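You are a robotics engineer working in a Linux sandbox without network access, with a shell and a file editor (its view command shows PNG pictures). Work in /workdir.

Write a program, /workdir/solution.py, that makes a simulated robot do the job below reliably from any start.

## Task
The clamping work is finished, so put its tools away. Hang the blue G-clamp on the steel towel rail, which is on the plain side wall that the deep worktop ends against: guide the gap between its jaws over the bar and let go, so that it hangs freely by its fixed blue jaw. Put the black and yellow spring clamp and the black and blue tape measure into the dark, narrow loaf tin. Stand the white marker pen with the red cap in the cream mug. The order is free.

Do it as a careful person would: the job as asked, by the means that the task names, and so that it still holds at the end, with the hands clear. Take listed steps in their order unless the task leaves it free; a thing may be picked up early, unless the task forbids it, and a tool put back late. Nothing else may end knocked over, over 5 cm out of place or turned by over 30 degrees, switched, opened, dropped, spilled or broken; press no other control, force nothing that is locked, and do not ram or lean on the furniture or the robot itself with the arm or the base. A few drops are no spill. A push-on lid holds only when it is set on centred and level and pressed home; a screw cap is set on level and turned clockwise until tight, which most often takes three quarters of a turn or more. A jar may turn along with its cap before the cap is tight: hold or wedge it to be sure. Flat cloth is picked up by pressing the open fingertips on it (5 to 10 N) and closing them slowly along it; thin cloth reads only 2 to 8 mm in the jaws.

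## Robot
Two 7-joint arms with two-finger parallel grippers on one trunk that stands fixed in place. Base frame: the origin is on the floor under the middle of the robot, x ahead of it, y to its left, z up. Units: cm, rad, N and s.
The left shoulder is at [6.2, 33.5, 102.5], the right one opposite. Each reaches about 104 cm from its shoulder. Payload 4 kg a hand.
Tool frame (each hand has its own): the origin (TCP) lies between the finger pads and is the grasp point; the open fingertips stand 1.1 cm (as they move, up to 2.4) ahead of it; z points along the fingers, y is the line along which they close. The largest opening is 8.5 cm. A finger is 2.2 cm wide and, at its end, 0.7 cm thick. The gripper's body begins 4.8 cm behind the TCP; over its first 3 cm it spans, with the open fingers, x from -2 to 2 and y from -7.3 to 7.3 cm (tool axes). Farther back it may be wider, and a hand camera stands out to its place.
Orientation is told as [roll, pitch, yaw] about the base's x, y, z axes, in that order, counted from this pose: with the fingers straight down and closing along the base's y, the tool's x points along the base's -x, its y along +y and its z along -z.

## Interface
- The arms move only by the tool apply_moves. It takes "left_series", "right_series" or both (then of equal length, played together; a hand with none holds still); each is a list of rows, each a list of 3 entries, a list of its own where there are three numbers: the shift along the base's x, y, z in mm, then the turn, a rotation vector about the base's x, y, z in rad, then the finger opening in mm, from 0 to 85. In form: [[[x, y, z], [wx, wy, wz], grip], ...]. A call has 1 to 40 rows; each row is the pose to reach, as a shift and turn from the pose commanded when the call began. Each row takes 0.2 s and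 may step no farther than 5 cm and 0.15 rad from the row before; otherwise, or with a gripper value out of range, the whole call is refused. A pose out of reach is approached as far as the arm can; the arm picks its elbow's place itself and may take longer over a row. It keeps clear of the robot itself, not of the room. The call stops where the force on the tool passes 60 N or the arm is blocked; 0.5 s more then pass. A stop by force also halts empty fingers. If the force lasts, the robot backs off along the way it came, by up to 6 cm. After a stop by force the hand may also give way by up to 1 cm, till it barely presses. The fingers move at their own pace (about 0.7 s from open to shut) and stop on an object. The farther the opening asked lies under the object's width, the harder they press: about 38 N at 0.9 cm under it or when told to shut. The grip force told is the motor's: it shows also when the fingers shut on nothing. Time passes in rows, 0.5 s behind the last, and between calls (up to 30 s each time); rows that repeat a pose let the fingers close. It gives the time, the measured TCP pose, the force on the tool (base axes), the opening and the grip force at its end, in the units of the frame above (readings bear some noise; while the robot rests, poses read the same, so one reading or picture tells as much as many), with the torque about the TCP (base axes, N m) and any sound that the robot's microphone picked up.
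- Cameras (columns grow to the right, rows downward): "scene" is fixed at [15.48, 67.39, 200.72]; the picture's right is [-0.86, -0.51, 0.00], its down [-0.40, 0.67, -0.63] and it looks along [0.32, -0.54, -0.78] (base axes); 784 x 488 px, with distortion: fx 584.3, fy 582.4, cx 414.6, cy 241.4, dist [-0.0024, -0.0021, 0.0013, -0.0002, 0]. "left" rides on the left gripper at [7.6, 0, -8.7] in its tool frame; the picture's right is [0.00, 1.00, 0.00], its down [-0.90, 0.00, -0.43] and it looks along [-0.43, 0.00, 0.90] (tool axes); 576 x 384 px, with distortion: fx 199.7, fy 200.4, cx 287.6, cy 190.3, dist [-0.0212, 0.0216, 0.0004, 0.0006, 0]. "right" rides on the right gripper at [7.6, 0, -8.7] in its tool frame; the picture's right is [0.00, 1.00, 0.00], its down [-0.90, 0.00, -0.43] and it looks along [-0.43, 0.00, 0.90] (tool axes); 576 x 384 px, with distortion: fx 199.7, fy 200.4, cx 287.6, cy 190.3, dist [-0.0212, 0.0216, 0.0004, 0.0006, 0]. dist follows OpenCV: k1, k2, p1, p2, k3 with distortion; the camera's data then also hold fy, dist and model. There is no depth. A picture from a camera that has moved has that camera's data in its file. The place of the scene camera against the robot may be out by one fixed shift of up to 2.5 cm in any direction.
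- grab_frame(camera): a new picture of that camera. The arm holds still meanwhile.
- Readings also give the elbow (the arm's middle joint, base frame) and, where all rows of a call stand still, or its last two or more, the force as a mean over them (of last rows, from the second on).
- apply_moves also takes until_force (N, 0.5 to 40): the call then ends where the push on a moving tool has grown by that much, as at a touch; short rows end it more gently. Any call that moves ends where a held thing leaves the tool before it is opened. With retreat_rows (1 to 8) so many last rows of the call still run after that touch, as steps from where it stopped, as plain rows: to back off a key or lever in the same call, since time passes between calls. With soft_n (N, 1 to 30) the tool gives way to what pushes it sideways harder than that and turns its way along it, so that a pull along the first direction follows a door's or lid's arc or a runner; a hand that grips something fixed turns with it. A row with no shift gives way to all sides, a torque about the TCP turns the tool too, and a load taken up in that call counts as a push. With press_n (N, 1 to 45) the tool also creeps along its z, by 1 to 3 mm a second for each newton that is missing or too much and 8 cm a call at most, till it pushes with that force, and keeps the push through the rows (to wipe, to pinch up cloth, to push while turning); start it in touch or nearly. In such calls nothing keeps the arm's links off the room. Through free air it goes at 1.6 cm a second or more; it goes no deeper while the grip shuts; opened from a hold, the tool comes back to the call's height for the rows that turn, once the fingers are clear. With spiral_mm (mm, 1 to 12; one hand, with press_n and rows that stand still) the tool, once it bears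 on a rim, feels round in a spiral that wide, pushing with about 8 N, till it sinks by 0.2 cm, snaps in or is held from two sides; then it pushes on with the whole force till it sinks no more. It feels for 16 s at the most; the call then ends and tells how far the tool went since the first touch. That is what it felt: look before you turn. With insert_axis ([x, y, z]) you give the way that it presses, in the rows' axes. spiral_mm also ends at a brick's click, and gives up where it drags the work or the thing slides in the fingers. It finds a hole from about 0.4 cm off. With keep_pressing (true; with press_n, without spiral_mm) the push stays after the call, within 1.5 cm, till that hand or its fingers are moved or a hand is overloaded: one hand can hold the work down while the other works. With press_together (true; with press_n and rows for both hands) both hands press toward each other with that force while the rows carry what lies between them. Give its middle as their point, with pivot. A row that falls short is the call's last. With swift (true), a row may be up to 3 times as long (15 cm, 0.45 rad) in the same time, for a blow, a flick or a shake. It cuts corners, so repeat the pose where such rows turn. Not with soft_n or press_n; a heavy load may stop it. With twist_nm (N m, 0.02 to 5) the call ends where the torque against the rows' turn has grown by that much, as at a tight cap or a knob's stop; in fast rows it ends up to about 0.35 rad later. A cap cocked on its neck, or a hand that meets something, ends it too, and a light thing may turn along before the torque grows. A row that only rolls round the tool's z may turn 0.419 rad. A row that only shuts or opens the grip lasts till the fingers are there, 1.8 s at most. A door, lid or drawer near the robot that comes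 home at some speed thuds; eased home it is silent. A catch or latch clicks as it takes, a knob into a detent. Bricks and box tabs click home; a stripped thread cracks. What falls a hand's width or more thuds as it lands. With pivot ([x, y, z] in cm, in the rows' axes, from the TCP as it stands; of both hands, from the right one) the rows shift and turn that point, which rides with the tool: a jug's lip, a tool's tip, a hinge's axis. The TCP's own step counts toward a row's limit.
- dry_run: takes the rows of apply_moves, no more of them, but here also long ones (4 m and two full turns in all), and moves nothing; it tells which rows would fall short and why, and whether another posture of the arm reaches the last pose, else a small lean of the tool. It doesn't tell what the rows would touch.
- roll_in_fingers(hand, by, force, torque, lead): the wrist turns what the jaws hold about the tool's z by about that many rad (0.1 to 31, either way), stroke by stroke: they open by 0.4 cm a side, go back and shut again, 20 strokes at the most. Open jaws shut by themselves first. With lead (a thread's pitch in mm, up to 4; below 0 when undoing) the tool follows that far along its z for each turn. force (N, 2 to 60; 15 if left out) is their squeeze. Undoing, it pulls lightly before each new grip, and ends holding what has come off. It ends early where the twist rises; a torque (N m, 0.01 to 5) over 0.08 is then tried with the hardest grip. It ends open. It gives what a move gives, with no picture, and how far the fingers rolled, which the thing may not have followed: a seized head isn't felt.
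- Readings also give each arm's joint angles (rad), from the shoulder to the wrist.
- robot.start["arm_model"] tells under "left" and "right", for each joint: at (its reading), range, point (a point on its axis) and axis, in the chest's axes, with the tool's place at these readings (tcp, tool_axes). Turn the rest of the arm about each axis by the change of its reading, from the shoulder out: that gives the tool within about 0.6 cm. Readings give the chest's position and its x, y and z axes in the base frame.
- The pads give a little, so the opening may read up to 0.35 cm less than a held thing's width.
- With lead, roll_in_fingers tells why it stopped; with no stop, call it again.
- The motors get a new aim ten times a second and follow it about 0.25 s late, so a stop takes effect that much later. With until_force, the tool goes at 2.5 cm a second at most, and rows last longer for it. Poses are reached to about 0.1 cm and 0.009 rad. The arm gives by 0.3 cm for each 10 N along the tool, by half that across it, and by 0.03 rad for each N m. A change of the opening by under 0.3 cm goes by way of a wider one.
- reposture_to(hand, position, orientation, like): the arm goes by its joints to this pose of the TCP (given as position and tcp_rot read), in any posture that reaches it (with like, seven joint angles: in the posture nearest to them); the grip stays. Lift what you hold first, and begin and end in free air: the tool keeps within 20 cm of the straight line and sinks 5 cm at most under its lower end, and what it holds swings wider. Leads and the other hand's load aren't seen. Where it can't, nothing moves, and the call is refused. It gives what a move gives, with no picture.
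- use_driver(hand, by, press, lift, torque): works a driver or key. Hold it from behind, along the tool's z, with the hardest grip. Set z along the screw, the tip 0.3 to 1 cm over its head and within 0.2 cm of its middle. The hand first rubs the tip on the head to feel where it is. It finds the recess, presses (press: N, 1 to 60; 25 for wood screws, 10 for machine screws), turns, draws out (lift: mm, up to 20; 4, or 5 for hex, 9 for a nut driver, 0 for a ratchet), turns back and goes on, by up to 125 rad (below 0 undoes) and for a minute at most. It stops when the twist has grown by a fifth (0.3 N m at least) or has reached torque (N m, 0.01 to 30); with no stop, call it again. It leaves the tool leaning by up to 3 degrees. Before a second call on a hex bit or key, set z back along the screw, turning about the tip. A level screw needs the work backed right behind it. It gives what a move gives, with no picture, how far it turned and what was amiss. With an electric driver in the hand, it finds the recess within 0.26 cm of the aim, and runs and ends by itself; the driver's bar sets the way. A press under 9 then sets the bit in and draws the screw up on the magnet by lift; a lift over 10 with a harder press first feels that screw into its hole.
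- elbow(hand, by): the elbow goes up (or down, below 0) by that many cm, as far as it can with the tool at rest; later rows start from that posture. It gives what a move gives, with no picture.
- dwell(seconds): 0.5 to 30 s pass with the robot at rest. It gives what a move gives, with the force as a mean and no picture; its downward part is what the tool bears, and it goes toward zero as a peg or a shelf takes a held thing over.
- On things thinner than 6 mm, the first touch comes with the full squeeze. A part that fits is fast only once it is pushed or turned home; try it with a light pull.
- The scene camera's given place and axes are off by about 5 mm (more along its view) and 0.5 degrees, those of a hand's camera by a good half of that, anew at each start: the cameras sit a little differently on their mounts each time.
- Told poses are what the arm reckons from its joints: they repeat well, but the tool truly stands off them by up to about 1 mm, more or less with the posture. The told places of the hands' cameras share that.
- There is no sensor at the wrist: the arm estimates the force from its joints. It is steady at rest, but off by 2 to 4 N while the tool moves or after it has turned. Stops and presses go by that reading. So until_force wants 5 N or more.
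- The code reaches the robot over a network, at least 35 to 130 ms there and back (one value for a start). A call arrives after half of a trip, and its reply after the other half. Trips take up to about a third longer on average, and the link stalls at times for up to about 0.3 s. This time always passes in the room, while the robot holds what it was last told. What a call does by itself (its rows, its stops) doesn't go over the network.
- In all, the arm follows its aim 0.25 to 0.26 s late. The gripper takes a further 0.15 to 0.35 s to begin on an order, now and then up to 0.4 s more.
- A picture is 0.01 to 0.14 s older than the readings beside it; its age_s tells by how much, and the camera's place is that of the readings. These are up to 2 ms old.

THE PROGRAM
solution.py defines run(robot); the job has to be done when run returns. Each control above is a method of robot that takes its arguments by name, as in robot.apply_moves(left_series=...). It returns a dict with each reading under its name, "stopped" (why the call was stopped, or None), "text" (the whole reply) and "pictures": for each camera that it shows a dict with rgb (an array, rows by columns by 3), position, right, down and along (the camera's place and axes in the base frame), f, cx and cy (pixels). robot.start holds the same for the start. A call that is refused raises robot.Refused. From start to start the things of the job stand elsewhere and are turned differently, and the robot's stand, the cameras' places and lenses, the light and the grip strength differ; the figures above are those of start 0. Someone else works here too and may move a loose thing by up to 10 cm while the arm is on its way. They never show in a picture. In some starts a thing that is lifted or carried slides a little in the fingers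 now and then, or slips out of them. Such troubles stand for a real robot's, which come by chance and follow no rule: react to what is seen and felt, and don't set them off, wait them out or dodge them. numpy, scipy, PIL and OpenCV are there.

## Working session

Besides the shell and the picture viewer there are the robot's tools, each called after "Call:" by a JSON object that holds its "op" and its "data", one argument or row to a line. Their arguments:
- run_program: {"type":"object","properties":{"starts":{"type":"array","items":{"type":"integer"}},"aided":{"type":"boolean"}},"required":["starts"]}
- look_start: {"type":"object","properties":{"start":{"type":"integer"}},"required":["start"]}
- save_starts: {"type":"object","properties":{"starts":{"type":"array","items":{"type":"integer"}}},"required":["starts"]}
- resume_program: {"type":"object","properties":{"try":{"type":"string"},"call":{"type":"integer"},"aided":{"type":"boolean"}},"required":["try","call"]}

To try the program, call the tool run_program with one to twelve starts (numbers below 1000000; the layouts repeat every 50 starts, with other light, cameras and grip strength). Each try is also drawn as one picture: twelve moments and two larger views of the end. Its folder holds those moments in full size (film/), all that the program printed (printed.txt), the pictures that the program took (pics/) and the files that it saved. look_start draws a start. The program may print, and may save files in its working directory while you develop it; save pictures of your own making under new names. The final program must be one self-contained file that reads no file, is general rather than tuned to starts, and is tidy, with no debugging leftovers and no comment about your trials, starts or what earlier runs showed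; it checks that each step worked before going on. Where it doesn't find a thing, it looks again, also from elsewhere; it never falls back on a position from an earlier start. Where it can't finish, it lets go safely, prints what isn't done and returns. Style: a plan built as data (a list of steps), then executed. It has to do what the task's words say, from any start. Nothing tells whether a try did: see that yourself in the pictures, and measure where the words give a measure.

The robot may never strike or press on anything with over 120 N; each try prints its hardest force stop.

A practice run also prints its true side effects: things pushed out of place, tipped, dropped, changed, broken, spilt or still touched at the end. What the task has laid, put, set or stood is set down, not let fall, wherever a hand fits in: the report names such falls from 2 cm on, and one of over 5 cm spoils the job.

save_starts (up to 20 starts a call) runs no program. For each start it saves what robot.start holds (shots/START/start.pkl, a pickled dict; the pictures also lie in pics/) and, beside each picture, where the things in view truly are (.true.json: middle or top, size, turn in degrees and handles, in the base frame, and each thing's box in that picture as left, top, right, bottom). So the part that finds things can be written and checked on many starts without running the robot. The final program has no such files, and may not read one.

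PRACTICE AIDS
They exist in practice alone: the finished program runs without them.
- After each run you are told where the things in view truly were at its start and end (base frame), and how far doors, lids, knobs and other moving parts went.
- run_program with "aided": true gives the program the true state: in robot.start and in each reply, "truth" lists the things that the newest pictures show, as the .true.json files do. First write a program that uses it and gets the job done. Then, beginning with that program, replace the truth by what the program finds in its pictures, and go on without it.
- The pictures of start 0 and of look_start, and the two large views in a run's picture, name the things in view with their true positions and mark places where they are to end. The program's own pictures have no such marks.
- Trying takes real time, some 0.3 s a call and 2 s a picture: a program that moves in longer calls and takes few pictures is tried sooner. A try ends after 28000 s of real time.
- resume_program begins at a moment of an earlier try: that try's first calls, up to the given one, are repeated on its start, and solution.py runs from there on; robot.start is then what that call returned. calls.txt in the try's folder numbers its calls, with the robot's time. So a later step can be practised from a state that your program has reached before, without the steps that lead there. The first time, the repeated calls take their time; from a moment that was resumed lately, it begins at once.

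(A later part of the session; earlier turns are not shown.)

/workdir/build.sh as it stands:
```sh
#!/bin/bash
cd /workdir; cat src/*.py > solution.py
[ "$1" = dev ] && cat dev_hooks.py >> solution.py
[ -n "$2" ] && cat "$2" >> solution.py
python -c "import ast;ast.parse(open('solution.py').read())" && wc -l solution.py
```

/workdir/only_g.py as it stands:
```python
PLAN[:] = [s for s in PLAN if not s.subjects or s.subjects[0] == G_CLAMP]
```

```bash
cd /workdir; cat src/j_*.py; cat dev_hooks.py
```

```text
# ------------------------------------------------------------------ the job

TOUCH = 9.0
ATTEMPTS = 5
RAIL_LOOKS = [(48, (0, 0.8, 0.6)), (34, (0.3, 1, 0.1)), (32, (-0.3, 0.5, 1)), (36, (-0.3, 1, 0.4)), (36, (0.3, 0.7, 0.8))]
HOME_LOOKS = {RAIL: [(0.8, 1, 0.3), (-0.8, 1, 0.3)], TIN: [(0, 0, 1), (0.3, 0.2, 1)], MUG: [(0.4, 0, 1), (-0.4, 0, 1)]}
SQUARE = np.array([(x, y, 0) for x in (-1, 0, 1) for y in (-1, 0, 1)], float)


class Job:
    """Carries out the steps of the plan."""

    def __init__(self, robot):
        self.rig, self.scene = Rig(robot), Scene()
        self.planner, self.eyes = Planner(self.rig, self.scene), Eyes(self.rig, self.scene)
        self.ways_out = {hand: [] for hand in HANDS}
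        self.rough, self.doubted = {}, set()

    def carry_out(self, step):
        """Tries a step until it works, and tells whether it did."""
        for _ in range(ATTEMPTS):
            try:
                for hand in HANDS:
                    self.withdraw(hand)
                step.action(self, *step.subjects)
                return True
            except Setback as setback:
                print(f"{step.title}: {setback}")
                if isinstance(setback, Dropped):
                    self.scene.last_seen[setback.name] = setback.pose
        return False

    # Moving

    def is_near(self, stroke):
        distance, angle = apart(self.rig.tool(stroke.hand), stroke.keys[0])
        return distance < 4 and angle < 0.25 and abs(self.rig.joints(stroke.hand) - stroke.posture).max() < 0.4

    def go(self, stroke):
        """Brings a hand to the beginning of a stroke."""
        if self.is_near(stroke):
            if max(np.array(apart(self.rig.tool(stroke.hand), stroke.keys[0])) * [1, 15]) > 0.3:
                self.rig.slide(stroke.hand, stroke.keys[:1])
            return
        route = self.planner.route(stroke.hand, stroke.posture)
        if route is None:
            raise Setback(f"no free way was found for the {stroke.hand} arm")
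        self.rig.swing(stroke.hand, route, stroke.keys[0])

    def park(self, hand):
        """Parks an arm, and first the other one if that is in its way."""
        if self.planner.route(hand, PARKED) is None:
            self.go(self.planner.parked[other(hand)])
        self.go(self.planner.parked[hand])

    def open_free_hands(self):
        for hand in HANDS:
            if hand not in self.rig.loads:
                self.rig.set_grip(hand, WIDE_OPEN)

    def feel(self, hand, pose, leeway=0.5, step=1.0, touch=TOUCH):
        """Moves in where it may touch, noting the way out; a touch is welcome only within leeway of the pose."""
        self.ways_out[hand].insert(0, self.rig.tool(hand))
        touched = self.rig.slide(hand, [pose], step, touch)
        short = apart(self.rig.tool(hand), pose)[0]
        if touched and short > leeway:
            raise Setback(f"the {hand} hand met something {short:.1f} cm before its aim")
        return touched

    def withdraw(self, hand):
        """Takes a hand's way out; if that is cut short, its end is kept for one more try."""
        way = self.ways_out[hand]
        if way:
            self.ways_out[hand] = way[1:][-1:]
            self.rig.slide(hand, way, step=1.5)
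            self.ways_out[hand] = []

    def view(self, points, distance, direction, **options):
        """Takes a picture of the points with the hand that is best placed for it, an empty one if possible."""
        self.open_free_hands()
        strokes = [self.planner.viewpoint(hand, points, distance, direction) for hand in HANDS]
        stroke = min(filter(None, strokes), key=lambda stroke: stroke.cost + 3 * (stroke.hand in self.rig.loads), default=None)
        if stroke:
            self.go(stroke)
            return self.rig.look(stroke.hand, **options)

    # Finding things

    def survey(self):
        """Gets a rough idea of the room from the scene camera, with the arms in two places."""
        for _ in range(2):
            picture = self.rig.look("scene")
            self.eyes.scan(picture, WITHIN_REACH)
            self.eyes.add_rail_view(picture, afresh=True)
            self.stand_clear()
        self.rough = dict(self.scene.poses)

    def look_round(self):
        """Seeks the rail with the hands' cameras, from the middle of the room outward."""
        for heading in np.radians([-60, -110, -20, 60, 110, 20]):
            outward = turn(Z, heading)
            points = carry(shift(30, 0, 110) @ outward @ shift(55 * X), 15 * SQUARE)
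            picture = self.view(points, 55, 0.5 * Z - outward[:3, 0], masking_loads=True)
            if picture and self.eyes.add_rail_view(picture, afresh=True):
                return
        raise Setback("the rail was not seen in any direction")

    def locate_rail(self):
        """Fixes the rail from three near views."""
        if self.scene.rail is None:
            self.look_round()
        good = 0
        for distance, direction in RAIL_LOOKS:
            picture = self.view(self.scene.landmarks(RAIL), distance, self.scene.rail[:3, :3] @ direction, masking_loads=True)
            if picture and self.eyes.add_rail_view(picture, afresh=good < 2):
                good += 1
            if good == 3:
                self.doubted.discard(RAIL)
                return
        self.scene.rail, self.eyes.rail_views = None, []
        raise Setback("the hands' cameras did not bear out the place of the rail")

    def locate(self, name):
        """Fixes a resting thing from above, searching for it if it is not where it was thought to be."""
        if name == RAIL:
            return self.locate_rail()
        for place in self.search_places(name):
            points = self.scene.landmarks(name) if name in self.scene.poses else np.r_[place, WORKTOP] + 12 * SQUARE
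            picture = self.view(points, 32 if name in self.scene.poses else 42, Z)
            if picture is None:
                continue
            if name in self.scene.poses and self.eyes.spot(name, picture).match < SURE:
                self.scene.forget(name)
            self.eyes.scan(picture, place + 28 * SQUARE[:, :2])
            fixed = self.eyes.refresh(picture, reach=52)
            self.doubted -= set(fixed)
            if name in fixed:
                return
        raise Setback(f"the {name} was not found")

    def search_places(self, name):
        """Where to look for a thing: where it is thought to be, else ever farther from where it was last seen."""
        known = [self.scene.last_seen[name]] if name in self.scene.last_seen else list(self.scene.poses.values())
        origin = np.mean([pose[:2, 3] for pose in known] or [(60, 0)], axis=0)
        places = [origin] + sorted(WITHIN_REACH, key=lambda place: np.linalg.norm(place - origin))
        if name not in self.scene.poses:
            self.eyes.scan(self.rig.look("scene"), WITHIN_REACH)
        for _ in range(8):
            yield self.scene.poses[name][:2, 3] if name in self.scene.poses else places.pop(0)

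    def check_place(self, name, pictures):
        """Makes sure that a thing still rests where it did, with the scene camera if the pictures do not show it."""
        stays = self.eyes.confirm(name, pictures, 1.0)
        if stays is None:
            stays = self.eyes.confirm(name, [self.rig.look("scene")], 2.2)
        if stays is False:
            self.doubted.add(name)
            raise Setback(f"the {name} is no longer where it was")

    def locate_things(self):
        """Fixes every thing with a hand's camera, and learns from that how far the scene camera is out."""
        self.doubted |= set(SEEK_ORDER)
        for name in sorted(SEEK_ORDER, key=lambda name: (name not in self.scene.poses, name != TIN)):
            if name in self.doubted:
                self.locate(name)
            errors = [self.scene.poses[each][:3, 3] - pose[:3, 3] for each, pose in self.rough.items()
                      if each in self.scene.poses and each not in self.doubted]
            if len(errors) > 2:
                self.rig.scene_shift = np.median(errors, axis=0) * [1, 1, 0]

    # Taking hold

    def hover(self, name, home):
        """Brings a hand over a thing and looks, until the planned grasp fits what it sees."""
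        for _ in range(4):
            stroke, hold = self.planner.pick(name, home)
            planned = self.scene.poses[name]
            self.park(other(stroke.hand))
            self.go(stroke)
            picture = self.rig.look(stroke.hand)
            self.eyes.refresh(picture, reach=35)
            sighting = self.eyes.spot(name, picture)
            if sighting.match < SURE or sighting.visible < 0.5:
                self.locate(name)
                continue
            self.scene.move(name, sighting.pose)
            stroke.keys = sighting.pose @ inverse(planned) @ stroke.keys
            if displacement(SHAPES[name], planned, sighting.pose) < 2 and self.planner.still_clear(stroke, name):
                return stroke, hold
        raise Setback(f"the {name} was never where the hand had aimed")

    def pinch(self, stroke, name):
        """Shuts the fingers, and opens them again if they do not stop at the thing's width."""
        self.rig.set_grip(stroke.hand, 0.0)
        width = self.rig.opening(stroke.hand)
        if not -0.75 < width - stroke.width < 0.6:
            self.rig.set_grip(stroke.hand, stroke.opening)
            raise Setback(f"the fingers shut to {width:.1f} cm where the {name} should be {stroke.width:.1f} cm wide")
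        return width

    def fetch(self, name, home):
        """Picks a thing up from the worktop."""
        self.doubted.add(name)
        self.open_free_hands()
        stroke, hold = self.hover(name, home)
        hand, (_, near, grasp, *rising, high) = stroke.hand, stroke.keys
        self.rig.set_grip(hand, stroke.opening)
        self.feel(hand, near)
        self.check_place(name, [self.rig.look(hand)])
        self.planner.tried_holds.append((name, hold))
        self.feel(hand, grasp, leeway=0.7, step=0.4)
        width = self.pinch(stroke, name)
        self.scene.spare_places[name] = self.scene.poses.pop(name)
        self.rig.loads[hand] = Load(name, hold)
        self.ways_out[hand] = [high]
        self.rig.slide(hand, rising, step=1.0)
        if abs(self.rig.opening(hand) - width) > 0.45:
            self.rig.slide(hand, rising[::-1] + [grasp], 1.0, TOUCH)
            del self.rig.loads[hand]
            self.rig.set_grip(hand, stroke.opening)
            raise Setback(f"the {name} turned in the fingers and was laid down again")
        self.withdraw(hand)

    def hand_over(self, giving, taking, hold):
        """Passes a thing to the other hand, for a grasp that suits its home."""
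        giver, taker = giving.hand, taking.hand
        name, planned = self.rig.loads[giver].name, taking.keys[1] @ hold
        self.open_free_hands()
        self.go(giving)
        self.go(taking)
        self.eyes.fit_load(giver, [self.rig.look(hand) for hand in HANDS])
        if displacement(SHAPES[name], planned, self.rig.held(giver)) > 3:
            raise Setback(f"the {name} has shifted in the fingers")
        before, grasp = self.rig.held(giver) @ inverse(planned) @ taking.keys
        self.rig.set_grip(taker, taking.opening)
        self.feel(taker, before)
        self.feel(taker, grasp, leeway=0.8)
        self.pinch(taking, name)
        self.rig.loads = {taker: Load(name, hold)}
        self.ways_out = {taker: [], giver: [giving.keys[1]]}
        self.rig.set_grip(giver, giving.opening)
        self.withdraw(giver)

    # Putting down

    def plan_delivery(self, home):
        """The stroke that takes the load home, after passing it between the hands where that is better."""
        for passes_left in (2, 1, 0):
            hand, = self.rig.loads
            self.park(other(hand))
            self.eyes.fit_load(hand, [self.rig.look(hand)])
            stroke = self.planner.place(hand, home)
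            limit = stroke.cost if stroke else np.inf
            passing = self.planner.handover(hand, home, limit) if passes_left and limit > HANDOVER_COST + 1.5 else None
            if not passing:
                break
            self.hand_over(*passing)
        if not stroke:
            raise Setback(f"the {hand} hand has no way to the {home} in this grasp")
        return stroke

    def post_watcher(self, stroke, home):
        """Has the free hand look across the plane in which the load can slip, at the load and its home."""
        watcher, load = other(stroke.hand), self.rig.loads[stroke.hand]
        points = np.vstack([carry(self.rig.held(stroke.hand), SHAPES[load.name].middles[::2]), self.scene.landmarks(home)])
        across = stroke.keys[0][:3, 1] * [1, 1, 0]
        across *= np.sign(across @ (self.rig.arms[watcher].shoulder - points.mean(axis=0)))
        self.open_free_hands()
        post = self.planner.viewpoint(watcher, points, 36, across + 0.9 * Z, beside=stroke)
        if post:
            self.go(post)

    def line_up(self, stroke, home):
        """Brings the load before its home and corrects its aim by what the cameras show there."""
        hand = stroke.hand
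        self.go(stroke)
        if home in SHAPES:
            self.post_watcher(stroke, home)
        for _ in range(4):
            pictures = [self.rig.look(each) for each in HANDS]
            self.eyes.fit_load(hand, pictures)
            if home in SHAPES:
                self.check_place(home, pictures)
            elif home == RAIL:
                self.eyes.add_rail_view(self.rig.look(hand, masking_loads=True), afresh=False)
            stroke = self.planner.place(hand, home)
            if not stroke:
                raise Setback(f"the {hand} hand has no way to the {home} any more")
            arrived = self.is_near(stroke)
            self.go(stroke)
            if arrived:
                return stroke
        raise Setback("the load kept shifting in the fingers")

    def let_go(self, stroke, home):
        """Lowers the load until it is borne, opens the fingers and draws the hand back."""
        hand, (_, entry, low, rest, back, away) = stroke.hand, stroke.keys
        name, beyond = self.rig.loads[hand].name, 1.5 if home == RAIL else 0.7
        self.doubted.add(home)
        self.feel(hand, entry)
        self.feel(hand, low)
        borne = self.feel(hand, shift(-beyond * Z) @ rest, leeway=beyond + 1.3, step=0.2, touch=6.0)
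        if home == RAIL and not borne:
            raise Setback("the rail did not take the clamp's weight")
        if home in SHAPES:
            self.check_place(home, [self.rig.look(each) for each in HANDS])
        self.doubted.discard(home)
        self.scene.poses[name] = self.scene.last_seen[name] = self.rig.held(hand)
        self.scene.homes[name] = home
        del self.rig.loads[hand]
        self.ways_out[hand] = [self.rig.tool(hand) @ inverse(rest) @ back, away]
        self.rig.set_grip(hand, stroke.opening)
        self.withdraw(hand)

    def deliver(self, home):
        self.let_go(self.line_up(self.plan_delivery(home), home), home)

    def is_home(self, name, home):
        """Looks whether a thing that was last seen near its home is there, from a second side if need be."""
        frame = self.scene.rail if home == RAIL else self.scene.poses[home]
        if name in self.scene.last_seen and np.linalg.norm((self.scene.last_seen[name] - frame)[:2, 3]) < 16:
            for direction in HOME_LOOKS[home]:
                points = self.scene.landmarks(name if home == RAIL and name in self.scene.poses else home)
                picture = self.view(points, 30, frame[:3, :3] @ direction)
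                if picture and self.eyes.at_home(name, home, picture):
                    return True
        self.scene.forget(name)
        return False

    # The steps of the plan

    def put_away(self, name, home):
        if home in self.doubted or (self.scene.rail is None if home == RAIL else home not in self.scene.poses):
            self.locate(home)
        if not self.rig.loads:
            if (name in self.scene.homes or name not in self.scene.poses) and self.is_home(name, home):
                return
            if name in self.doubted or name not in self.scene.poses:
                self.locate(name)
            self.fetch(name, home)
        self.deliver(home)
        if not self.is_home(name, home):
            raise Setback(f"the pictures do not show the {name} at the {home}")

    def empty_hands(self):
        """Sets down what is still held, where it was taken from."""
        for name in [load.name for load in self.rig.loads.values()]:
            self.deliver(SPARE_PLACE)
            self.scene.forget(name)

    def stand_clear(self):
        for hand in HANDS:
            self.park(hand)


@dataclass
class Step:
    title: str
    action: callable
    subjects: tuple = ()


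PLAN = [
    Step("survey the room", Job.survey),
    Step("locate the towel rail", Job.locate_rail),
    Step("locate the things on the worktop", Job.locate_things),
    Step("hang the G-clamp on the towel rail", Job.put_away, (G_CLAMP, RAIL)),
    Step("put the spring clamp into the loaf tin", Job.put_away, (SPRING_CLAMP, TIN)),
    Step("put the tape measure into the loaf tin", Job.put_away, (TAPE, TIN)),
    Step("stand the marker pen in the mug", Job.put_away, (MARKER, MUG)),
    Step("take the hands clear", Job.stand_clear),
]
LET_GO_SAFELY = Step("set down what is held", Job.empty_hands)


def run(robot):
    job, waiting = Job(robot), PLAN
    for _ in range(3):
        failed = []
        for step in waiting:
            if not job.carry_out(step):
                failed.append(step)
                if not job.carry_out(LET_GO_SAFELY):
                    print("Not done:", "; ".join(each.title for each in [LET_GO_SAFELY] + waiting[waiting.index(step):]))
                    return
        if not failed:
            print("All the tools are put away.")
            return
        waiting = [step for step in PLAN if step in failed or step is PLAN[-1]]
    print("Not done:", "; ".join(step.title for step in failed))


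# ===== development hooks (not part of the final program) =====
import pickle as _pickle, time as _time, functools as _ft
np.set_printoptions(precision=2, suppress=True, linewidth=200)
_D = dict(n=0, log=open("trace.txt", "w"), recs=[], job=None)
def _say(*a):
    t = _D["job"].rig.readings.get("time_s", 0) if _D["job"] else 0
    print("%6.1f" % t, "%3d" % _time.process_time(), *a, file=_D["log"], flush=True)
def _ps(P):
    return "None" if P is None else "(%.1f %.1f %.1f y%d)" % (*P[:3, 3], np.degrees(yaw_of(P)))
def _ss(s):
    return "%s m%.2f v%.2f o%.2f" % (_ps(s.pose), s.match, s.visible, s.outline)
def _hook(cls, name, after=None, before=None):
    f = getattr(cls, name)
    @_ft.wraps(f)
    def g(self, *a, **k):
        if before: before(self, *a, **k)
        r = f(self, *a, **k)
        if after: after(self, r, *a, **k)
        return r
    setattr(cls, name, g)
def _state(job):
    return dict(poses=dict(job.scene.poses), homes=dict(job.scene.homes), rail=job.scene.rail, shift=job.rig.scene_shift.copy(),
                loads={h: (l.name, l.pose.copy()) for h, l in job.rig.loads.items()},
                readings={k: v for k, v in job.rig.readings.items() if k not in ("pictures", "arm_model", "text")})
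def _dump():
    _pickle.dump(_D["recs"], open("recs.pkl", "wb"))
def _looked(rig, picture, camera, **k):
    if _D["recs"]: _D["recs"][-1]["after"] = _state(_D["job"])
    picture.tag = "#%d%s" % (len(_D["recs"]), camera[0])
    _D["recs"].append(dict(camera=camera, before=_state(_D["job"]), options=k, truth=_D.get("truth")))
    _say("look", picture.tag, picture.eye.round(0)); _dump()
class _Spy:
    def __init__(s, robot): s._r = robot
    def __getattr__(s, n): return getattr(s._r, n)
    def reposture_to(s, **k):
        try: return s._r.reposture_to(**k)
        except s._r.Refused:
            rig = _D["job"].rig; _say("REFUSED", k["hand"], "from", rig.joints(k["hand"]).tolist(), "to", np.round(k["like"], 2).tolist(), "other", rig.joints(other(k["hand"])).tolist()); raise
    def grab_frame(s, **k):
        r = s._r.grab_frame(**k); _D["truth"] = r.get("truth"); return r
_hook(Job, "__init__", before=lambda s, robot: None, after=lambda s, r, robot: (_D.update(job=s), _pickle.dump({k: v for k, v in robot.start.items() if k != "pictures"}, open("start.pkl", "wb"))))
_hook(Rig, "look", _looked)
def _called(rig, r, control, **k):
    h = k.get("hand") or ("left" if "left_series" in k else "right")
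    _say("  ", control[:6], h[0], _ps(rig.tool(h)), "w%.2f/%d" % (rig.opening(h), rig.readings[h + "_gripper_force"]), "F", rig.force(h).round(0), (rig.readings.get("stopped") or "")[:90],
         rig.readings.get("sound") or rig.readings.get("sounds") or "")
_hook(Rig, "_call", _called)
_hook(Eyes, "spot", lambda e, r, name, p, *a: _say("   spot", p.tag, name, _ss(r), "d%.2f" % (displacement(SHAPES[name], e.scene.poses[name], r.pose))))
_hook(Eyes, "scan", lambda e, r, p, pl: _say("   scan", p.tag, *[n[:2] + _ps(P) for n, P in e.scene.poses.items()]))
_hook(Eyes, "confirm", lambda e, r, name, ps, t: _say("   confirm", *[p.tag for p in ps], name, r))
def _hold(G):
    g = inverse(G); return "at%s z%s y%s" % ((g[:3, 3] + 1.5 * g[:3, 2]).round(1), g[:3, 2].round(2), g[:3, 1].round(2))
_hook(Eyes, "fit_load", lambda e, r, h, ps: _say("   fit_load", *[p.tag for p in ps], "d%.2f" % r, _hold(e.rig.loads[h].pose)))
_hook(Eyes, "add_rail_view", lambda e, r, p, afresh: _say("   rail", p.tag, r, _ps(e.scene.rail), max(_D.pop("sups", [[0]]), key=sum)))
_hook(Eyes, "at_home", lambda e, r, n, h, p: _say("   at_home", p.tag, n, r, _ps(e.scene.poses.get(n)), _D.get("judged")))
_hook(Patch, "judge", lambda s, r, pose: _D.update(judged=_ss(r)))
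_fr = fit_rail
def fit_rail(views, pose):
    r = _fr(views, pose); _D.setdefault("sups", []).append(np.round(r[1], 2)); return r
def _st(s):
    return "None" if not s else "%s c%.1f lean%d w%.1f" % (s.hand, s.cost, np.degrees(np.arccos(np.clip(-s.keys[min(3, len(s.keys) - 1)][2, 2], -1, 1))), s.width)
_hook(Planner, "pick", lambda p, r, n, *a: _say("PICK", n, _st(r[0]), _hold(r[1])))
_hook(Planner, "place", lambda p, r, h, home: _say("PLACE", home, _st(r), _ps(r.keys[3] @ p.rig.loads[h].pose) if r else ""))
_hook(Planner, "handover", lambda p, r, *a: _say("HANDOVER", _hold(r[2]) if r else None))
_hook(Planner, "viewpoint", lambda p, r, h, *a, **k: _say("   viewpoint", h, _st(r)))
_hook(Job, "carry_out", before=lambda j, step: _say("=====", step.title), after=lambda j, r, step: _say("=====", r))
_print = print
def print(*a, **k):
    _print(*a, **k)
    if "file" not in k: _say("!!!!!", *a)
_run = run
def run(robot):
    try:
        _run(_Spy(robot))
    finally:
        if _D["recs"]: _D["recs"][-1]["after"] = _state(_D["job"])
        _dump()
        _print("sim time %.0f" % _D["job"].rig.readings["time_s"], "pictures", len(_D["recs"]))
```

```bash
cd /workdir; cat tp1.py; cat t4.py; cat tr.sh; cat ov.py; ./build.sh dev only_g.py
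```

```text
from lib import *
import warnings; warnings.simplefilter("ignore")
class Fake:
    Refused=RuntimeError
    def __init__(s,d): s.start=d
def setq(rig,h,q,w=None):
    P=rig.arms[h].chain(q)[2]; rig.readings[h+'_joint angles']=q; rig.readings[h+'_position']=P[:3,3]
    rig.readings[h+'_tcp_rot']=Rotation.from_matrix((P@FINGERS_DOWN)[:3,:3]).as_euler('xyz')
    if w is not None: rig.readings[h+'_gripper_width']=w
def lean(P): return int(round(np.degrees(np.arccos(np.clip(-P[2,2],-1,1)))))
def desc(G):
    g=inverse(G); p=g[:3,3]+g[:3,2]*1.5; return '(%.1f,%.0f %s)'%(p[0],p[1],'xyz'[abs(g[:3,1]).argmax()])
def trial(s,jit=0,seed=0,only=None):
    d,T=load(s); rig=Rig(Fake(d)); sc=Scene(); rng=np.random.default_rng(seed)
    sc.poses={n:true_pose(n,T) for n in SHAPES if true_pose(n,T) is not None}
    if MUG not in sc.poses: sc.poses[MUG]=sc.poses[TIN]@shift(-25,-8,0) if (sc.poses[TIN]@shift(-25,0,0))[1,3]>sc.poses[TIN][1,3] else sc.poses[TIN]@shift(25,8,0)
    for n in (only or []):
        if jit: a=rng.uniform(0,7); sc.poses[n]=shift(sc.poses[n][:3,3]+jit*np.array([np.cos(a),np.sin(a),0]))@turn(Z,rng.uniform(0,7))@shift(-sc.poses[n][:3,3])@sc.poses[n]
    sc.spare_places=dict(sc.poses); sc.last_seen=dict(sc.poses); sc.set_rail(true_pose('towel rail',T)); pl=Planner(rig,sc); out=[]; notes=[]
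    def go(st):
        o=other(st.hand)
        r=pl.route(st.hand,st.posture)
        if r is None: raise Setback('route')
        if st.hand in rig.loads and rig.loads[st.hand].name==G_CLAMP:
            W=np.concatenate([np.linspace(a,b,15) for a,b in zip(r,r[1:])]); P=rig.arms[st.hand].chain(W)[2]@rig.loads[st.hand].pose
            N=EASY_SQUEEZE*np.sqrt(pl._present_grasp(st.hand).strain(SHAPES[G_CLAMP],P)); off=sc.no_fly().distance(P[:,:3,3]*[1,1,0]+90*Z)>0; notes.append('N%d/%d'%(N.max(),N[off].max(initial=0)))
        setq(rig,st.hand,st.posture); return len(r)-2
    for h in HANDS: go(pl.parked[h])
    for n,home in ((G_CLAMP,RAIL),(SPRING_CLAMP,TIN),(TAPE,TIN),(MARKER,MUG)):
        if only and n not in only: continue
        t0=time.time(); txt=n[:2]+':'
        try:
            st,G=pl.pick(n,home); h=st.hand; v=go(st)
            txt+='%s%s l%d r%d c%.1f'%(h[0].upper(),desc(G),lean(st.keys[2]),np.degrees(abs(np.arcsin(st.keys[2][2,1]))),st.cost)+(' rear%d'%np.degrees(apart(st.keys[2],st.keys[5])[1]+.01)).replace(' rear0','')
            q=st.posture
            for K in st.keys: q=rig.arms[h].follow(q,K,8)[0]
            rig.loads[h]=Load(n,G); setq(rig,h,q,st.width); del sc.poses[n]
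            for k in range(3):
                st=pl.place(h,home); lim=st.cost if st else np.inf
                ho=pl.handover(h,home,lim) if lim>HANDOVER_COST+1.5 and k<2 else None
                if not ho: break
                v+=go(ho[0]); setq(rig,other(h),rig.joints(other(h)),ho[1].opening); v+=go(ho[1]); del rig.loads[h]; setq(rig,h,rig.arms[h].follow(ho[0].posture,ho[0].keys[1])[0]); g=h; h=other(h)
                rig.loads[h]=Load(n,ho[2]); setq(rig,h,rig.arms[h].follow(ho[1].posture,ho[1].keys[1])[0],ho[1].width); v+=go(pl.parked[g]); txt+=' >%s%s'%(h[0].upper(),desc(ho[2]))
            if st is None: raise Setback('no place')
            v+=go(st); P=st.keys[3]@rig.loads[h].pose; sc.poses[n]=P; sc.homes[n]=home; del rig.loads[h]
            txt+=' put l%d c%.1f'%(lean(st.keys[3]),st.cost)+(' z%.1f'%(P[2,3]-90) if home==TIN else ' sk%d'%np.degrees(wrap(yaw_of(inverse(sc.rail)@P@turn(Z,np.pi/2))-np.pi/2)) if home==RAIL else '')
            if home==TIN: sc.poses[n]=flat(P[0,3],P[1,3],yaw_of(P),90.4)@SHAPES[n].rests[0]
            v+=go(pl.parked[h]); txt+=' v%d'%v
        except Setback as e: txt+=' FAIL '+str(e); rig.loads.clear(); [setq(rig,h,pl.parked[h].posture) for h in HANDS]
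        out.append(txt+' %.0fs'%(time.time()-t0))
    print(s,*out,' '.join(notes),sep=' | ',flush=True)
if __name__=='__main__':
    only=[n for n in SHAPES if n[:2] in os.environ.get('ONLY','')]
    for s in map(int,sys.argv[1:]): trial(s,only=only,jit=float(os.environ.get('JIT',0)),seed=s+100*int(os.environ.get('SEED',0)))
from tp1 import *
_r=Planner.route
def route(pl,h,goal,**k):
    r=_r(pl,h,goal,**k)
    if r is None:
        arm=pl.rig.arms[h]; q=pl.rig.joints(h); sol=pl.scene.room()+pl.scene.solids()+[pl.rig.cluster(other(h))]
        for qq in (q,goal):
            p,_,P=arm.chain(qq[None]); print('noroute',h,qq,p[0,[3,5,7]].round().tolist(),[(i,round(float(gap(arm.links(p),arm.RADII,[s])[0]),1),round(float(clearance(P,pl.rig.burden(h),[s])[0]),1)) for i,s in enumerate(sol+[pl.scene.no_fly(),pl._mount(h)]) if min(gap(arm.links(p),arm.RADII,[s])[0],clearance(P,pl.rig.burden(h),[s])[0])<5])
    return r
Planner.route=route
trial(int(sys.argv[1]),only=[G_CLAMP])
#!/bin/bash
# tr.sh run [from] [to]
grep -v "viewpoint\|  spot\| look #\|scan #" runs/$1*/trace.txt | awk -v a=${2:-0} -v b=${3:-9999} '$1>=a && $1<=b' | cut -c1-200 | awk '/repost/{n++; last=$0; next} {if(n){print last, "x" n; n=0} print}' | sed 's/  */ /g; s/apply_/mv/'
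from lib import *
import os
class Run:
    def __init__(s,r):
        s.dir=sorted(glob.glob(f'/workdir/runs/{r}*'))[-1]; s.recs=pickle.load(open(s.dir+'/recs.pkl','rb')); s.start=pickle.load(open(s.dir+'/start.pkl','rb'))
        fs=sorted(f for f in os.listdir(s.dir+'/pics') if f.endswith('png') and not f.startswith('000'))
        fs.sort(key=lambda f:int(f.split('_')[0]))
        calls=[l.split() for l in open(s.dir+'/calls.txt')]
        by={}
        for f in fs: by.setdefault(int(f.split('_')[0]),[]).append(f)
        s.files=[]; k=0; keys=sorted(by)
        for rec in s.recs:
            while not (len(by[keys[k]])==1 and rec['camera'] in by[keys[k]][0] and s._near(by[keys[k]][0],rec)): k+=1
            s.files.append(s.dir+'/pics/'+by[keys[k]][0]); k+=1
    def _near(s,f,rec):
        if rec['camera']=='scene': return True
        c=json.load(open(s.dir+'/pics/'+f[:-4]+'.json')); return np.linalg.norm((toolpose(rec['before']['readings'],rec['camera'])@CAMERA_IN_TOOL)[:3,3]-c['position'])<1.5
    def data(s,i):
        c=pic(s.files[i])
        return c
    def job(s,i,when='before'):
        st=s.recs[i][when]; me=s
        class R:
            Refused=RuntimeError; start=s.start; idx=i
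            def grab_frame(r,camera): return {'pictures':{camera:me.data(r.idx)}}
        j=Job(R()); j.rig.readings.update(st['readings']); j.scene.poses=dict(st['poses']); j.scene.last_seen=dict(st['poses']); j.scene.spare_places=dict(st['poses']); j.scene.homes=dict(st['homes']); j.rig.scene_shift=st['shift']
        if st['rail'] is not None: j.scene.set_rail(st['rail'])
        j.rig.loads={h:Load(n,P.copy()) for h,(n,P) in st['loads'].items()}
        for h,l in j.rig.loads.items(): j.scene.spare_places.setdefault(l.name,None)
        return j
    def picture(s,j,i):
        j.rig.robot.idx=i; p=j.rig.look(s.recs[i]['camera'],**s.recs[i]['options']); p.tag=str(i); return p
    def draw(s,i,extra=(),k=1,plain=False):
        rec=s.recs[i]; c=s.data(i); items=[]
        if rec['camera']=='scene': c['position']=c['position']+rec['before']['shift']
        nxt=i
        while nxt+1<len(s.recs) and s.recs[nxt+1]['before']['readings']['time_s']==rec['before']['readings']['time_s'] and s.recs[nxt+1]['camera']!=rec['camera'] and nxt==i: nxt+=1
        for st,col in ((rec['before'],(0,0,255)),(s.recs[nxt].get('after',rec['before']),(0,255,0))):
            if plain: break
            items+=[(n,P,col) for n,P in st['poses'].items()]
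            items+=[(n,toolpose(rec['before']['readings'],h)@P,col) for h,(n,P) in st['loads'].items() if h in rec['before']['loads']]
        im=overlay(c,items+list(extra),k)
        R=rec.get('after',rec['before'])['rail']
        if R is not None and not plain:
            W=carry(R,RAIL_LINE); W=W[(W-c['position'])@c['along']>2]
            for u,v in np.clip(proj(c,W),-999,2999): cv2.circle(im,(int(u*k),int(v*k)),2,(0,255,255),-1)
        cv2.putText(im,'%d%s'%(i,rec['camera'][0]),(4,18),0,.6,(255,255,255),2); return cv2.resize(im,(576*k,384*k))
def sheet(ims,cols=3,out='view/o.png'):
    ims=list(ims); ims+=[0*ims[0]]*(-len(ims)%cols); cv2.imwrite(out,np.vstack([np.hstack(ims[i:i+cols]) for i in range(0,len(ims),cols)]))
if __name__=='__main__':
    r=Run(sys.argv[1]); ids=list(map(int,sys.argv[2:])); sheet([r.draw(i) for i in ids],3 if len(ids)>4 else 2)
2109 solution.py
```

Call:
{"op": "run_program", "data": {
  "starts": [0,11,37,17,16,29,23,1,5,20],
  "aided": true
}}

```text
start 0: the program ran to its end; ended at 1220 s after 441 calls; force stops 0; side effects: g clamp on the floor; picture: runs/012_start0/film.png
truly, at the start (base frame, cm): spring clamp middle [77.7, 9.8, 91.2], turned -90.0 degrees; loaf tin middle [89.0, 20.0, 93.5], turned -90.0 degrees; tape measure middle [74.1, 25.3, 93.3], turned 121.0 degrees; marker pen middle [75.3, 48.5, 90.9], turned -52.0 degrees; mug top [88.0, 42.0, 90.7], turned 90.0 degrees; g clamp middle [80.9, -6.9, 91.3], turned -168.0 degrees; towel rail top [35.0, -57.5, 110.7], turned -90.0 degrees
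truly, at the end (base frame, cm): spring clamp middle [77.7, 9.8, 91.2], turned -90.0 degrees; loaf tin middle [89.0, 20.0, 93.5], turned -90.0 degrees; tape measure middle [74.1, 25.3, 93.3], turned 121.0 degrees; marker pen middle [75.3, 48.5, 90.9], turned -52.0 degrees; g clamp middle [60.9, -43.6, 0.9], turned -110.0 degrees; towel rail top [35.0, -57.5, 110.7], turned -90.0 degrees
truly, parts that move: top tool drawer slides from 0 (shut) to 420 (open) mm: 0 at the start, 0 to 0 on the way, 0 at the end; spare battery release button turns from 0 (shut) to 14 (open) degrees: -0 at the start, -0 to -0 on the way, -0 at the end; cleaning cupboard left door turns from 0 (shut) to 100 (open) degrees: 0 at the start, 0 to 0 on the way, 0 at the end; spray bottle trigger turns from 0 (shut) to 20 (open) degrees: -0 at the start, -0 to -0 on the way, -0 at the end
hang the G-clamp on the towel rail: the pictures do not show the G-clamp at the towel rail
hang the G-clamp on the towel rail: the G-clamp was not found
hang the G-clamp on the towel rail: the G-clamp was not found
hang the G-clamp on the towel rail: the G-clamp was not found
hang the G-clamp on the towel rail: the G-clamp was not found
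hang the G-clamp on the towel rail: the G-clamp was not found
hang the G-clamp on the towel rail: the robot refused a move (it found no way there; nothing moved)
hang the G-clamp on the towel rail: the G-clamp was not found
hang the G-clamp on the towel rail: the G-clamp was not found
hang the G-clamp on the towel rail: the G-clamp was not found
hang the G-clamp on the towel rail: the G-clamp was not found
hang the G-clamp on the towel rail: the G-clamp was not found
hang the G-clamp on the towel rail: the G-clamp was not found
hang the G-clamp on the towel rail: the G-clamp was not found
hang the G-clamp on the towel rail: the G-clamp was not found
Not done: hang the G-clamp on the towel rail
sim time 1220 pictures 157

start 11: the program ran to its end; ended at 152 s after 60 calls; force stops 0; side effects: none; picture: runs/012_start11/film.png
truly, at the start (base frame, cm): spring clamp middle [48.0, 26.6, 91.2], turned -45.0 degrees; loaf tin middle [48.8, 41.7, 93.5], turned -45.0 degrees; tape measure middle [35.1, 34.6, 93.3], turned -72.0 degrees; marker pen middle [9.0, 56.9, 90.9], turned -44.0 degrees; mug top [30.3, 54.1, 90.7], turned 14.0 degrees; g clamp middle [71.1, 13.3, 91.3], turned 128.0 degrees; towel rail top [65.4, -51.3, 110.7], turned -45.0 degrees; mug middle [32.1, 54.5, 94.7], turned 14.0 degrees
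truly, at the end (base frame, cm): spring clamp middle [48.0, 26.6, 91.2], turned -45.0 degrees; loaf tin middle [48.8, 41.7, 93.5], turned -45.0 degrees; tape measure middle [35.1, 34.6, 93.3], turned -72.0 degrees; marker pen middle [9.0, 56.9, 90.9], turned -44.0 degrees; mug top [30.3, 54.1, 90.7], turned 14.0 degrees; g clamp middle [66.3, -51.0, 103.2], turned -55.0 degrees; towel rail top [65.4, -51.3, 110.7], turned -45.0 degrees; mug middle [32.1, 54.5, 94.7], turned 14.0 degrees
truly, parts that move: spare battery release button turns from 0 (shut) to 14 (open) degrees: -0 at the start, -0 to -0 on the way, -0 at the end; spray bottle trigger turns from 0 (shut) to 20 (open) degrees: -0 at the start, -0 to -0 on the way, -0 at the end
hang the G-clamp on the towel rail: the robot refused a move (it found no way there; nothing moved)
hang the G-clamp on the towel rail: the robot refused a move (it found no way there; nothing moved)
All the tools are put away.
sim time 152 pictures 17

start 37: the program ran to its end; ended at 155 s after 62 calls; force stops 0; side effects: none; picture: runs/012_start37/film.png
truly, at the start (base frame, cm): spring clamp middle [62.1, 19.5, 91.2], turned -45.0 degrees; loaf tin middle [62.9, 34.6, 93.5], turned -45.0 degrees; tape measure middle [52.0, 29.4, 93.3], turned 166.0 degrees; marker pen middle [41.3, 36.3, 90.9], turned 88.0 degrees; mug top [31.9, 58.3, 90.7], turned 102.0 degrees; g clamp middle [82.3, 5.7, 91.3], turned 111.0 degrees; towel rail top [79.5, -58.3, 110.7], turned -45.0 degrees; mug middle [31.5, 60.1, 94.7], turned 102.0 degrees; 13 amp fuse middle [59.3, 50.5, 90.3], turned 35.0 degrees
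truly, at the end (base frame, cm): spring clamp middle [62.1, 19.5, 91.2], turned -45.0 degrees; loaf tin middle [62.9, 34.6, 93.5], turned -45.0 degrees; tape measure middle [52.0, 29.4, 93.3], turned 166.0 degrees; marker pen middle [41.3, 36.3, 90.9], turned 88.0 degrees; g clamp middle [79.6, -59.0, 103.2], turned -46.0 degrees; towel rail top [79.5, -58.3, 110.7], turned -45.0 degrees; mug middle [31.5, 60.1, 94.7], turned 102.0 degrees
truly, parts that move: spare battery release button turns from 0 (shut) to 14 (open) degrees: -0 at the start, -0 to -0 on the way, -0 at the end
All the tools are put away.
sim time 155 pictures 16

start 17: the program ran to its end; ended at 147 s after 65 calls; force stops 0; side effects: none; picture: runs/012_start17/film.png
truly, at the start (base frame, cm): spring clamp middle [66.4, 13.9, 91.2], turned 145.0 degrees; loaf tin middle [62.9, 34.6, 93.5], turned -45.0 degrees; tape measure middle [49.5, 33.1, 93.3], turned -39.0 degrees; marker pen middle [45.3, 41.6, 90.9], turned 53.0 degrees; mug top [41.9, 54.0, 90.7], turned -45.0 degrees; g clamp middle [86.8, -2.0, 91.3], turned 114.0 degrees; towel rail top [79.5, -58.3, 110.7], turned -45.0 degrees
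truly, at the end (base frame, cm): spring clamp middle [66.4, 13.9, 91.2], turned 145.0 degrees; loaf tin middle [62.9, 34.6, 93.5], turned -45.0 degrees; tape measure middle [49.5, 33.1, 93.3], turned -39.0 degrees; marker pen middle [45.3, 41.6, 90.9], turned 53.0 degrees; g clamp middle [84.8, -53.9, 103.2], turned -40.0 degrees; towel rail top [79.5, -58.3, 110.7], turned -45.0 degrees; mug middle [43.2, 52.7, 94.7], turned -45.0 degrees
truly, parts that move: spare battery release button turns from 0 (shut) to 14 (open) degrees: -0 at the start, -0 to -0 on the way, -0 at the end; spray bottle trigger turns from 0 (shut) to 20 (open) degrees: -0 at the start, -0 to -0 on the way, -0 at the end
hang the G-clamp on the towel rail: the robot refused a move (it found no way there; nothing moved)
hang the G-clamp on the towel rail: the robot refused a move (it found no way there; nothing moved)
hang the G-clamp on the towel rail: the robot refused a move (it found no way there; nothing moved)
hang the G-clamp on the towel rail: the robot refused a move (it found no way there; nothing moved)
All the tools are put away.
sim time 146 pictures 19

start 16: the program ran to its end; ended at 228 s after 92 calls; force stops 0; side effects: none; picture: runs/012_start16/film.png
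truly, at the start (base frame, cm): spring clamp middle [61.9, 14.5, 91.2], turned 74.0 degrees; loaf tin middle [74.0, 25.0, 93.5], turned -90.0 degrees; tape measure middle [58.8, 29.6, 93.3], turned 84.0 degrees; marker pen middle [59.8, 62.8, 90.9], turned 172.0 degrees; mug top [68.9, 47.2, 90.7], turned 41.0 degrees; g clamp middle [64.8, -4.7, 91.3], turned 144.0 degrees; towel rail top [20.0, -52.5, 110.7], turned -90.0 degrees
truly, at the end (base frame, cm): spring clamp middle [61.9, 14.5, 91.2], turned 74.0 degrees; loaf tin middle [74.0, 25.0, 93.5], turned -90.0 degrees; tape measure middle [58.8, 29.6, 93.3], turned 84.0 degrees; marker pen middle [59.8, 62.8, 90.9], turned 172.0 degrees; mug top [68.9, 47.2, 90.7], turned 41.0 degrees; g clamp middle [21.0, -53.0, 103.4], turned 150.0 degrees; towel rail top [20.0, -52.5, 110.7], turned -90.0 degrees
truly, parts that move: spare battery release button turns from 0 (shut) to 14 (open) degrees: -0 at the start, -0 to -0 on the way, -0 at the end; meter dial turns from 0 (shut) to 165 (open) degrees: 0 at the start, 0 to 0 on the way, 0 at the end
hang the G-clamp on the towel rail: the right hand ended 10.5 cm and 0.45 rad off its aim
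hang the G-clamp on the towel rail: the robot refused a move (it found no way there; nothing moved)
All the tools are put away.
sim time 228 pictures 23

start 29: the program ran to its end; ended at 224 s after 81 calls; force stops 0; side effects: none; picture: runs/012_start29/film.png
truly, at the start (base frame, cm): spring clamp middle [52.7, 4.9, 91.2], turned -90.0 degrees; loaf tin middle [64.0, 15.0, 93.5], turned -90.0 degrees; tape measure middle [49.3, 19.0, 93.3], turned -90.0 degrees; marker pen middle [57.8, 41.5, 90.9], turned 177.0 degrees; mug top [63.3, 52.5, 90.7], turned -2.0 degrees; g clamp middle [54.7, -17.4, 91.3], turned 79.0 degrees; towel rail top [10.0, -62.5, 110.7], turned -90.0 degrees; support batten middle [75.5, -18.0, 92.2], turned -90.0 degrees
truly, at the end (base frame, cm): spring clamp middle [52.7, 4.9, 91.2], turned -90.0 degrees; loaf tin middle [64.0, 15.0, 93.5], turned -90.0 degrees; tape measure middle [49.3, 19.0, 93.3], turned -90.0 degrees; marker pen middle [57.8, 41.5, 90.9], turned 177.0 degrees; g clamp middle [9.7, -63.2, 103.2], turned -97.0 degrees; towel rail top [10.0, -62.5, 110.7], turned -90.0 degrees
truly, parts that move: spare battery release button turns from 0 (shut) to 14 (open) degrees: -0 at the start, -0 to -0 on the way, -0 at the end; meter dial turns from 0 (shut) to 165 (open) degrees: 0 at the start, 0 to 0 on the way, 0 at the end; cleaning cupboard left door turns from 0 (shut) to 100 (open) degrees: 0 at the start, 0 to 0 on the way, 0 at the end; spray bottle trigger turns from 0 (shut) to 20 (open) degrees: -0 at the start, -0 to -0 on the way, -0 at the end
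All the tools are put away.
sim time 224 pictures 21

start 23: the program ran to its end; ended at 209 s after 90 calls; force stops 5, the hardest at 78 N; side effects: g clamp on the floor; picture: runs/012_start23/film.png
truly, at the start (base frame, cm): spring clamp middle [55.9, -3.9, 91.2], turned 87.0 degrees; loaf tin middle [69.0, 10.0, 93.5], turned -90.0 degrees; tape measure middle [55.6, 17.7, 93.3], turned -46.0 degrees; marker pen middle [55.4, 27.2, 90.9], turned -4.0 degrees; mug top [64.9, 52.8, 90.7], turned 4.0 degrees; g clamp middle [62.9, -30.3, 91.3], turned -148.0 degrees; towel rail top [15.0, -67.5, 110.7], turned -90.0 degrees
truly, at the end (base frame, cm): spring clamp middle [55.9, -3.9, 91.2], turned 87.0 degrees; loaf tin middle [69.0, 10.0, 93.5], turned -90.0 degrees; tape measure middle [55.6, 17.7, 93.3], turned -46.0 degrees; marker pen middle [55.4, 27.2, 90.9], turned -4.0 degrees; mug top [64.9, 52.8, 90.7], turned 4.0 degrees; g clamp middle [42.0, -3.6, 0.9], turned -48.0 degrees; towel rail top [15.0, -67.5, 110.7], turned -90.0 degrees
truly, parts that move: spare battery release button turns from 0 (shut) to 14 (open) degrees: -0 at the start, -0 to -0 on the way, -0 at the end; spray bottle trigger turns from 0 (shut) to 20 (open) degrees: -0 at the start, -0 to -0 on the way, -0 at the end; meter dial turns from 0 (shut) to 165 (open) degrees: 0 at the start, 0 to 0 on the way, 0 at the end
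locate the towel rail: the hands' cameras did not bear out the place of the rail
locate the towel rail: the right hand ended 20.2 cm and 0.34 rad off its aim
locate the towel rail: the right hand ended 10.0 cm and 0.25 rad off its aim
locate the towel rail: the right hand ended 11.4 cm and 0.20 rad off its aim
locate the towel rail: the right hand ended 16.7 cm and 0.57 rad off its aim
hang the G-clamp on the towel rail: the right hand ended 27.0 cm and 0.53 rad off its aim
hang the G-clamp on the towel rail: the G-clamp has shifted in the fingers
hang the G-clamp on the towel rail: the robot refused a move (it found no way there; nothing moved)
hang the G-clamp on the towel rail: the right hand ended 7.3 cm and 0.35 rad off its aim
hang the G-clamp on the towel rail: the right hand has no way to the towel rail in this grasp
set down what is held: the right hand has no way to the worktop in this grasp
set down what is held: the right hand has no way to the worktop in this grasp
set down what is held: the right hand has no way to the worktop in this grasp
set down what is held: the right hand has no way to the worktop in this grasp
set down what is held: the right hand has no way to the worktop in this grasp
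Not done: set down what is held; hang the G-clamp on the towel rail; take the hands clear
sim time 198 pictures 31

start 1: the program ran to its end; ended at 182 s after 85 calls; force stops 0; side effects: none; picture: runs/012_start1/film.png
truly, at the start (base frame, cm): spring clamp middle [71.7, 21.3, 91.2], turned 29.0 degrees; loaf tin middle [62.9, 41.7, 93.5], turned -45.0 degrees; tape measure middle [47.6, 34.6, 93.3], turned 10.0 degrees; marker pen middle [40.6, 49.9, 90.9], turned 132.0 degrees; mug top [46.6, 56.6, 90.7], turned 135.0 degrees; g clamp middle [86.6, 11.4, 91.3], turned -82.0 degrees; towel rail top [79.6, -51.2, 110.7], turned -45.0 degrees
truly, at the end (base frame, cm): spring clamp middle [71.7, 21.3, 91.2], turned 29.0 degrees; loaf tin middle [62.9, 41.7, 93.5], turned -45.0 degrees; tape measure middle [47.6, 34.6, 93.3], turned 10.0 degrees; marker pen middle [40.6, 49.9, 90.9], turned 132.0 degrees; g clamp middle [73.9, -57.9, 103.4], turned -171.0 degrees; towel rail top [79.6, -51.2, 110.7], turned -45.0 degrees
truly, parts that move: spare battery release button turns from 0 (shut) to 14 (open) degrees: -0 at the start, -0 to -0 on the way, -0 at the end; meter dial turns from 0 (shut) to 165 (open) degrees: 0 at the start, 0 to 0 on the way, 0 at the end
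hang the G-clamp on the towel rail: the robot refused a move (it found no way there; nothing moved)
hang the G-clamp on the towel rail: the robot refused a move (it found no way there; nothing moved)
All the tools are put away.
sim time 182 pictures 23

start 5: the program ran to its end; ended at 972 s after 346 calls; force stops 0; side effects: g clamp on the floor; picture: runs/012_start5/film.png
truly, at the start (base frame, cm): spring clamp middle [64.3, 22.5, 91.2], turned -158.0 degrees; loaf tin middle [55.8, 41.7, 93.5], turned -45.0 degrees; tape measure middle [33.0, 41.8, 93.3], turned -128.0 degrees; marker pen middle [39.0, 54.6, 90.9], turned -154.0 degrees; mug top [25.7, 67.3, 90.7], turned 176.0 degrees; g clamp middle [79.7, 8.3, 91.3], turned -24.0 degrees; towel rail top [72.5, -51.2, 110.7], turned -45.0 degrees; 13 amp fuse middle [52.2, 57.6, 90.3], turned 35.0 degrees; mug middle [23.9, 67.5, 94.7], turned 176.0 degrees
truly, at the end (base frame, cm): spring clamp middle [64.3, 22.5, 91.2], turned -158.0 degrees; loaf tin middle [55.8, 41.7, 93.5], turned -45.0 degrees; tape measure middle [33.0, 41.8, 93.3], turned -128.0 degrees; marker pen middle [39.0, 54.6, 90.9], turned -154.0 degrees; g clamp middle [50.2, -74.1, 1.3], turned 40.0 degrees; towel rail top [72.5, -51.2, 110.7], turned -45.0 degrees
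truly, parts that move: spare battery release button turns from 0 (shut) to 14 (open) degrees: -0 at the start, -0 to -0 on the way, -0 at the end; top tool drawer slides from 0 (shut) to 420 (open) mm: 0 at the start, 0 to 0 on the way, 0 at the end
hang the G-clamp on the towel rail: the left hand ended 1.3 cm and 0.09 rad off its aim
hang the G-clamp on the towel rail: the G-clamp left the fingers
hang the G-clamp on the towel rail: the G-clamp was not found
hang the G-clamp on the towel rail: the G-clamp was not found
hang the G-clamp on the towel rail: the G-clamp was not found
hang the G-clamp on the towel rail: the G-clamp was not found
hang the G-clamp on the towel rail: the G-clamp was not found
hang the G-clamp on the towel rail: the G-clamp was not found
hang the G-clamp on the towel rail: the G-clamp was not found
hang the G-clamp on the towel rail: the G-clamp was not found
hang the G-clamp on the towel rail: the G-clamp was not found
hang the G-clamp on the towel rail: the G-clamp was not found
hang the G-clamp on the towel rail: the G-clamp was not found
hang the G-clamp on the towel rail: the G-clamp was not found
hang the G-clamp on the towel rail: the G-clamp was not found
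Not done: hang the G-clamp on the towel rail
sim time 972 pictures 130

start 20: the program ran to its end; ended at 181 s after 74 calls; force stops 0; side effects: none; picture: runs/012_start20/film.png
truly, at the start (base frame, cm): spring clamp middle [69.2, 26.6, 91.2], turned -45.0 degrees; loaf tin middle [70.0, 41.7, 93.5], turned -45.0 degrees; tape measure middle [53.8, 36.8, 93.3], turned -65.0 degrees; marker pen middle [45.0, 67.0, 90.9], turned -74.0 degrees; mug top [51.9, 50.9, 90.7], turned 139.0 degrees; g clamp middle [90.7, 11.0, 91.3], turned 167.0 degrees; towel rail top [86.6, -51.2, 110.7], turned -45.0 degrees
truly, at the end (base frame, cm): spring clamp middle [69.2, 26.6, 91.2], turned -45.0 degrees; loaf tin middle [70.0, 41.7, 93.5], turned -45.0 degrees; tape measure middle [53.8, 36.8, 93.3], turned -65.0 degrees; marker pen middle [45.0, 67.0, 90.9], turned -74.0 degrees; mug top [51.9, 50.9, 90.7], turned 139.0 degrees; g clamp middle [82.9, -55.9, 103.2], turned -27.0 degrees; towel rail top [86.6, -51.2, 110.7], turned -45.0 degrees
truly, parts that move: top tool drawer slides from 0 (shut) to 420 (open) mm: 0 at the start, 0 to 0 on the way, 0 at the end; spare battery release button turns from 0 (shut) to 14 (open) degrees: -0 at the start, -0 to -0 on the way, -0 at the end; meter dial turns from 0 (shut) to 165 (open) degrees: 0 at the start, 0 to 0 on the way, 0 at the end
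All the tools are put away.
sim time 181 pictures 18
```

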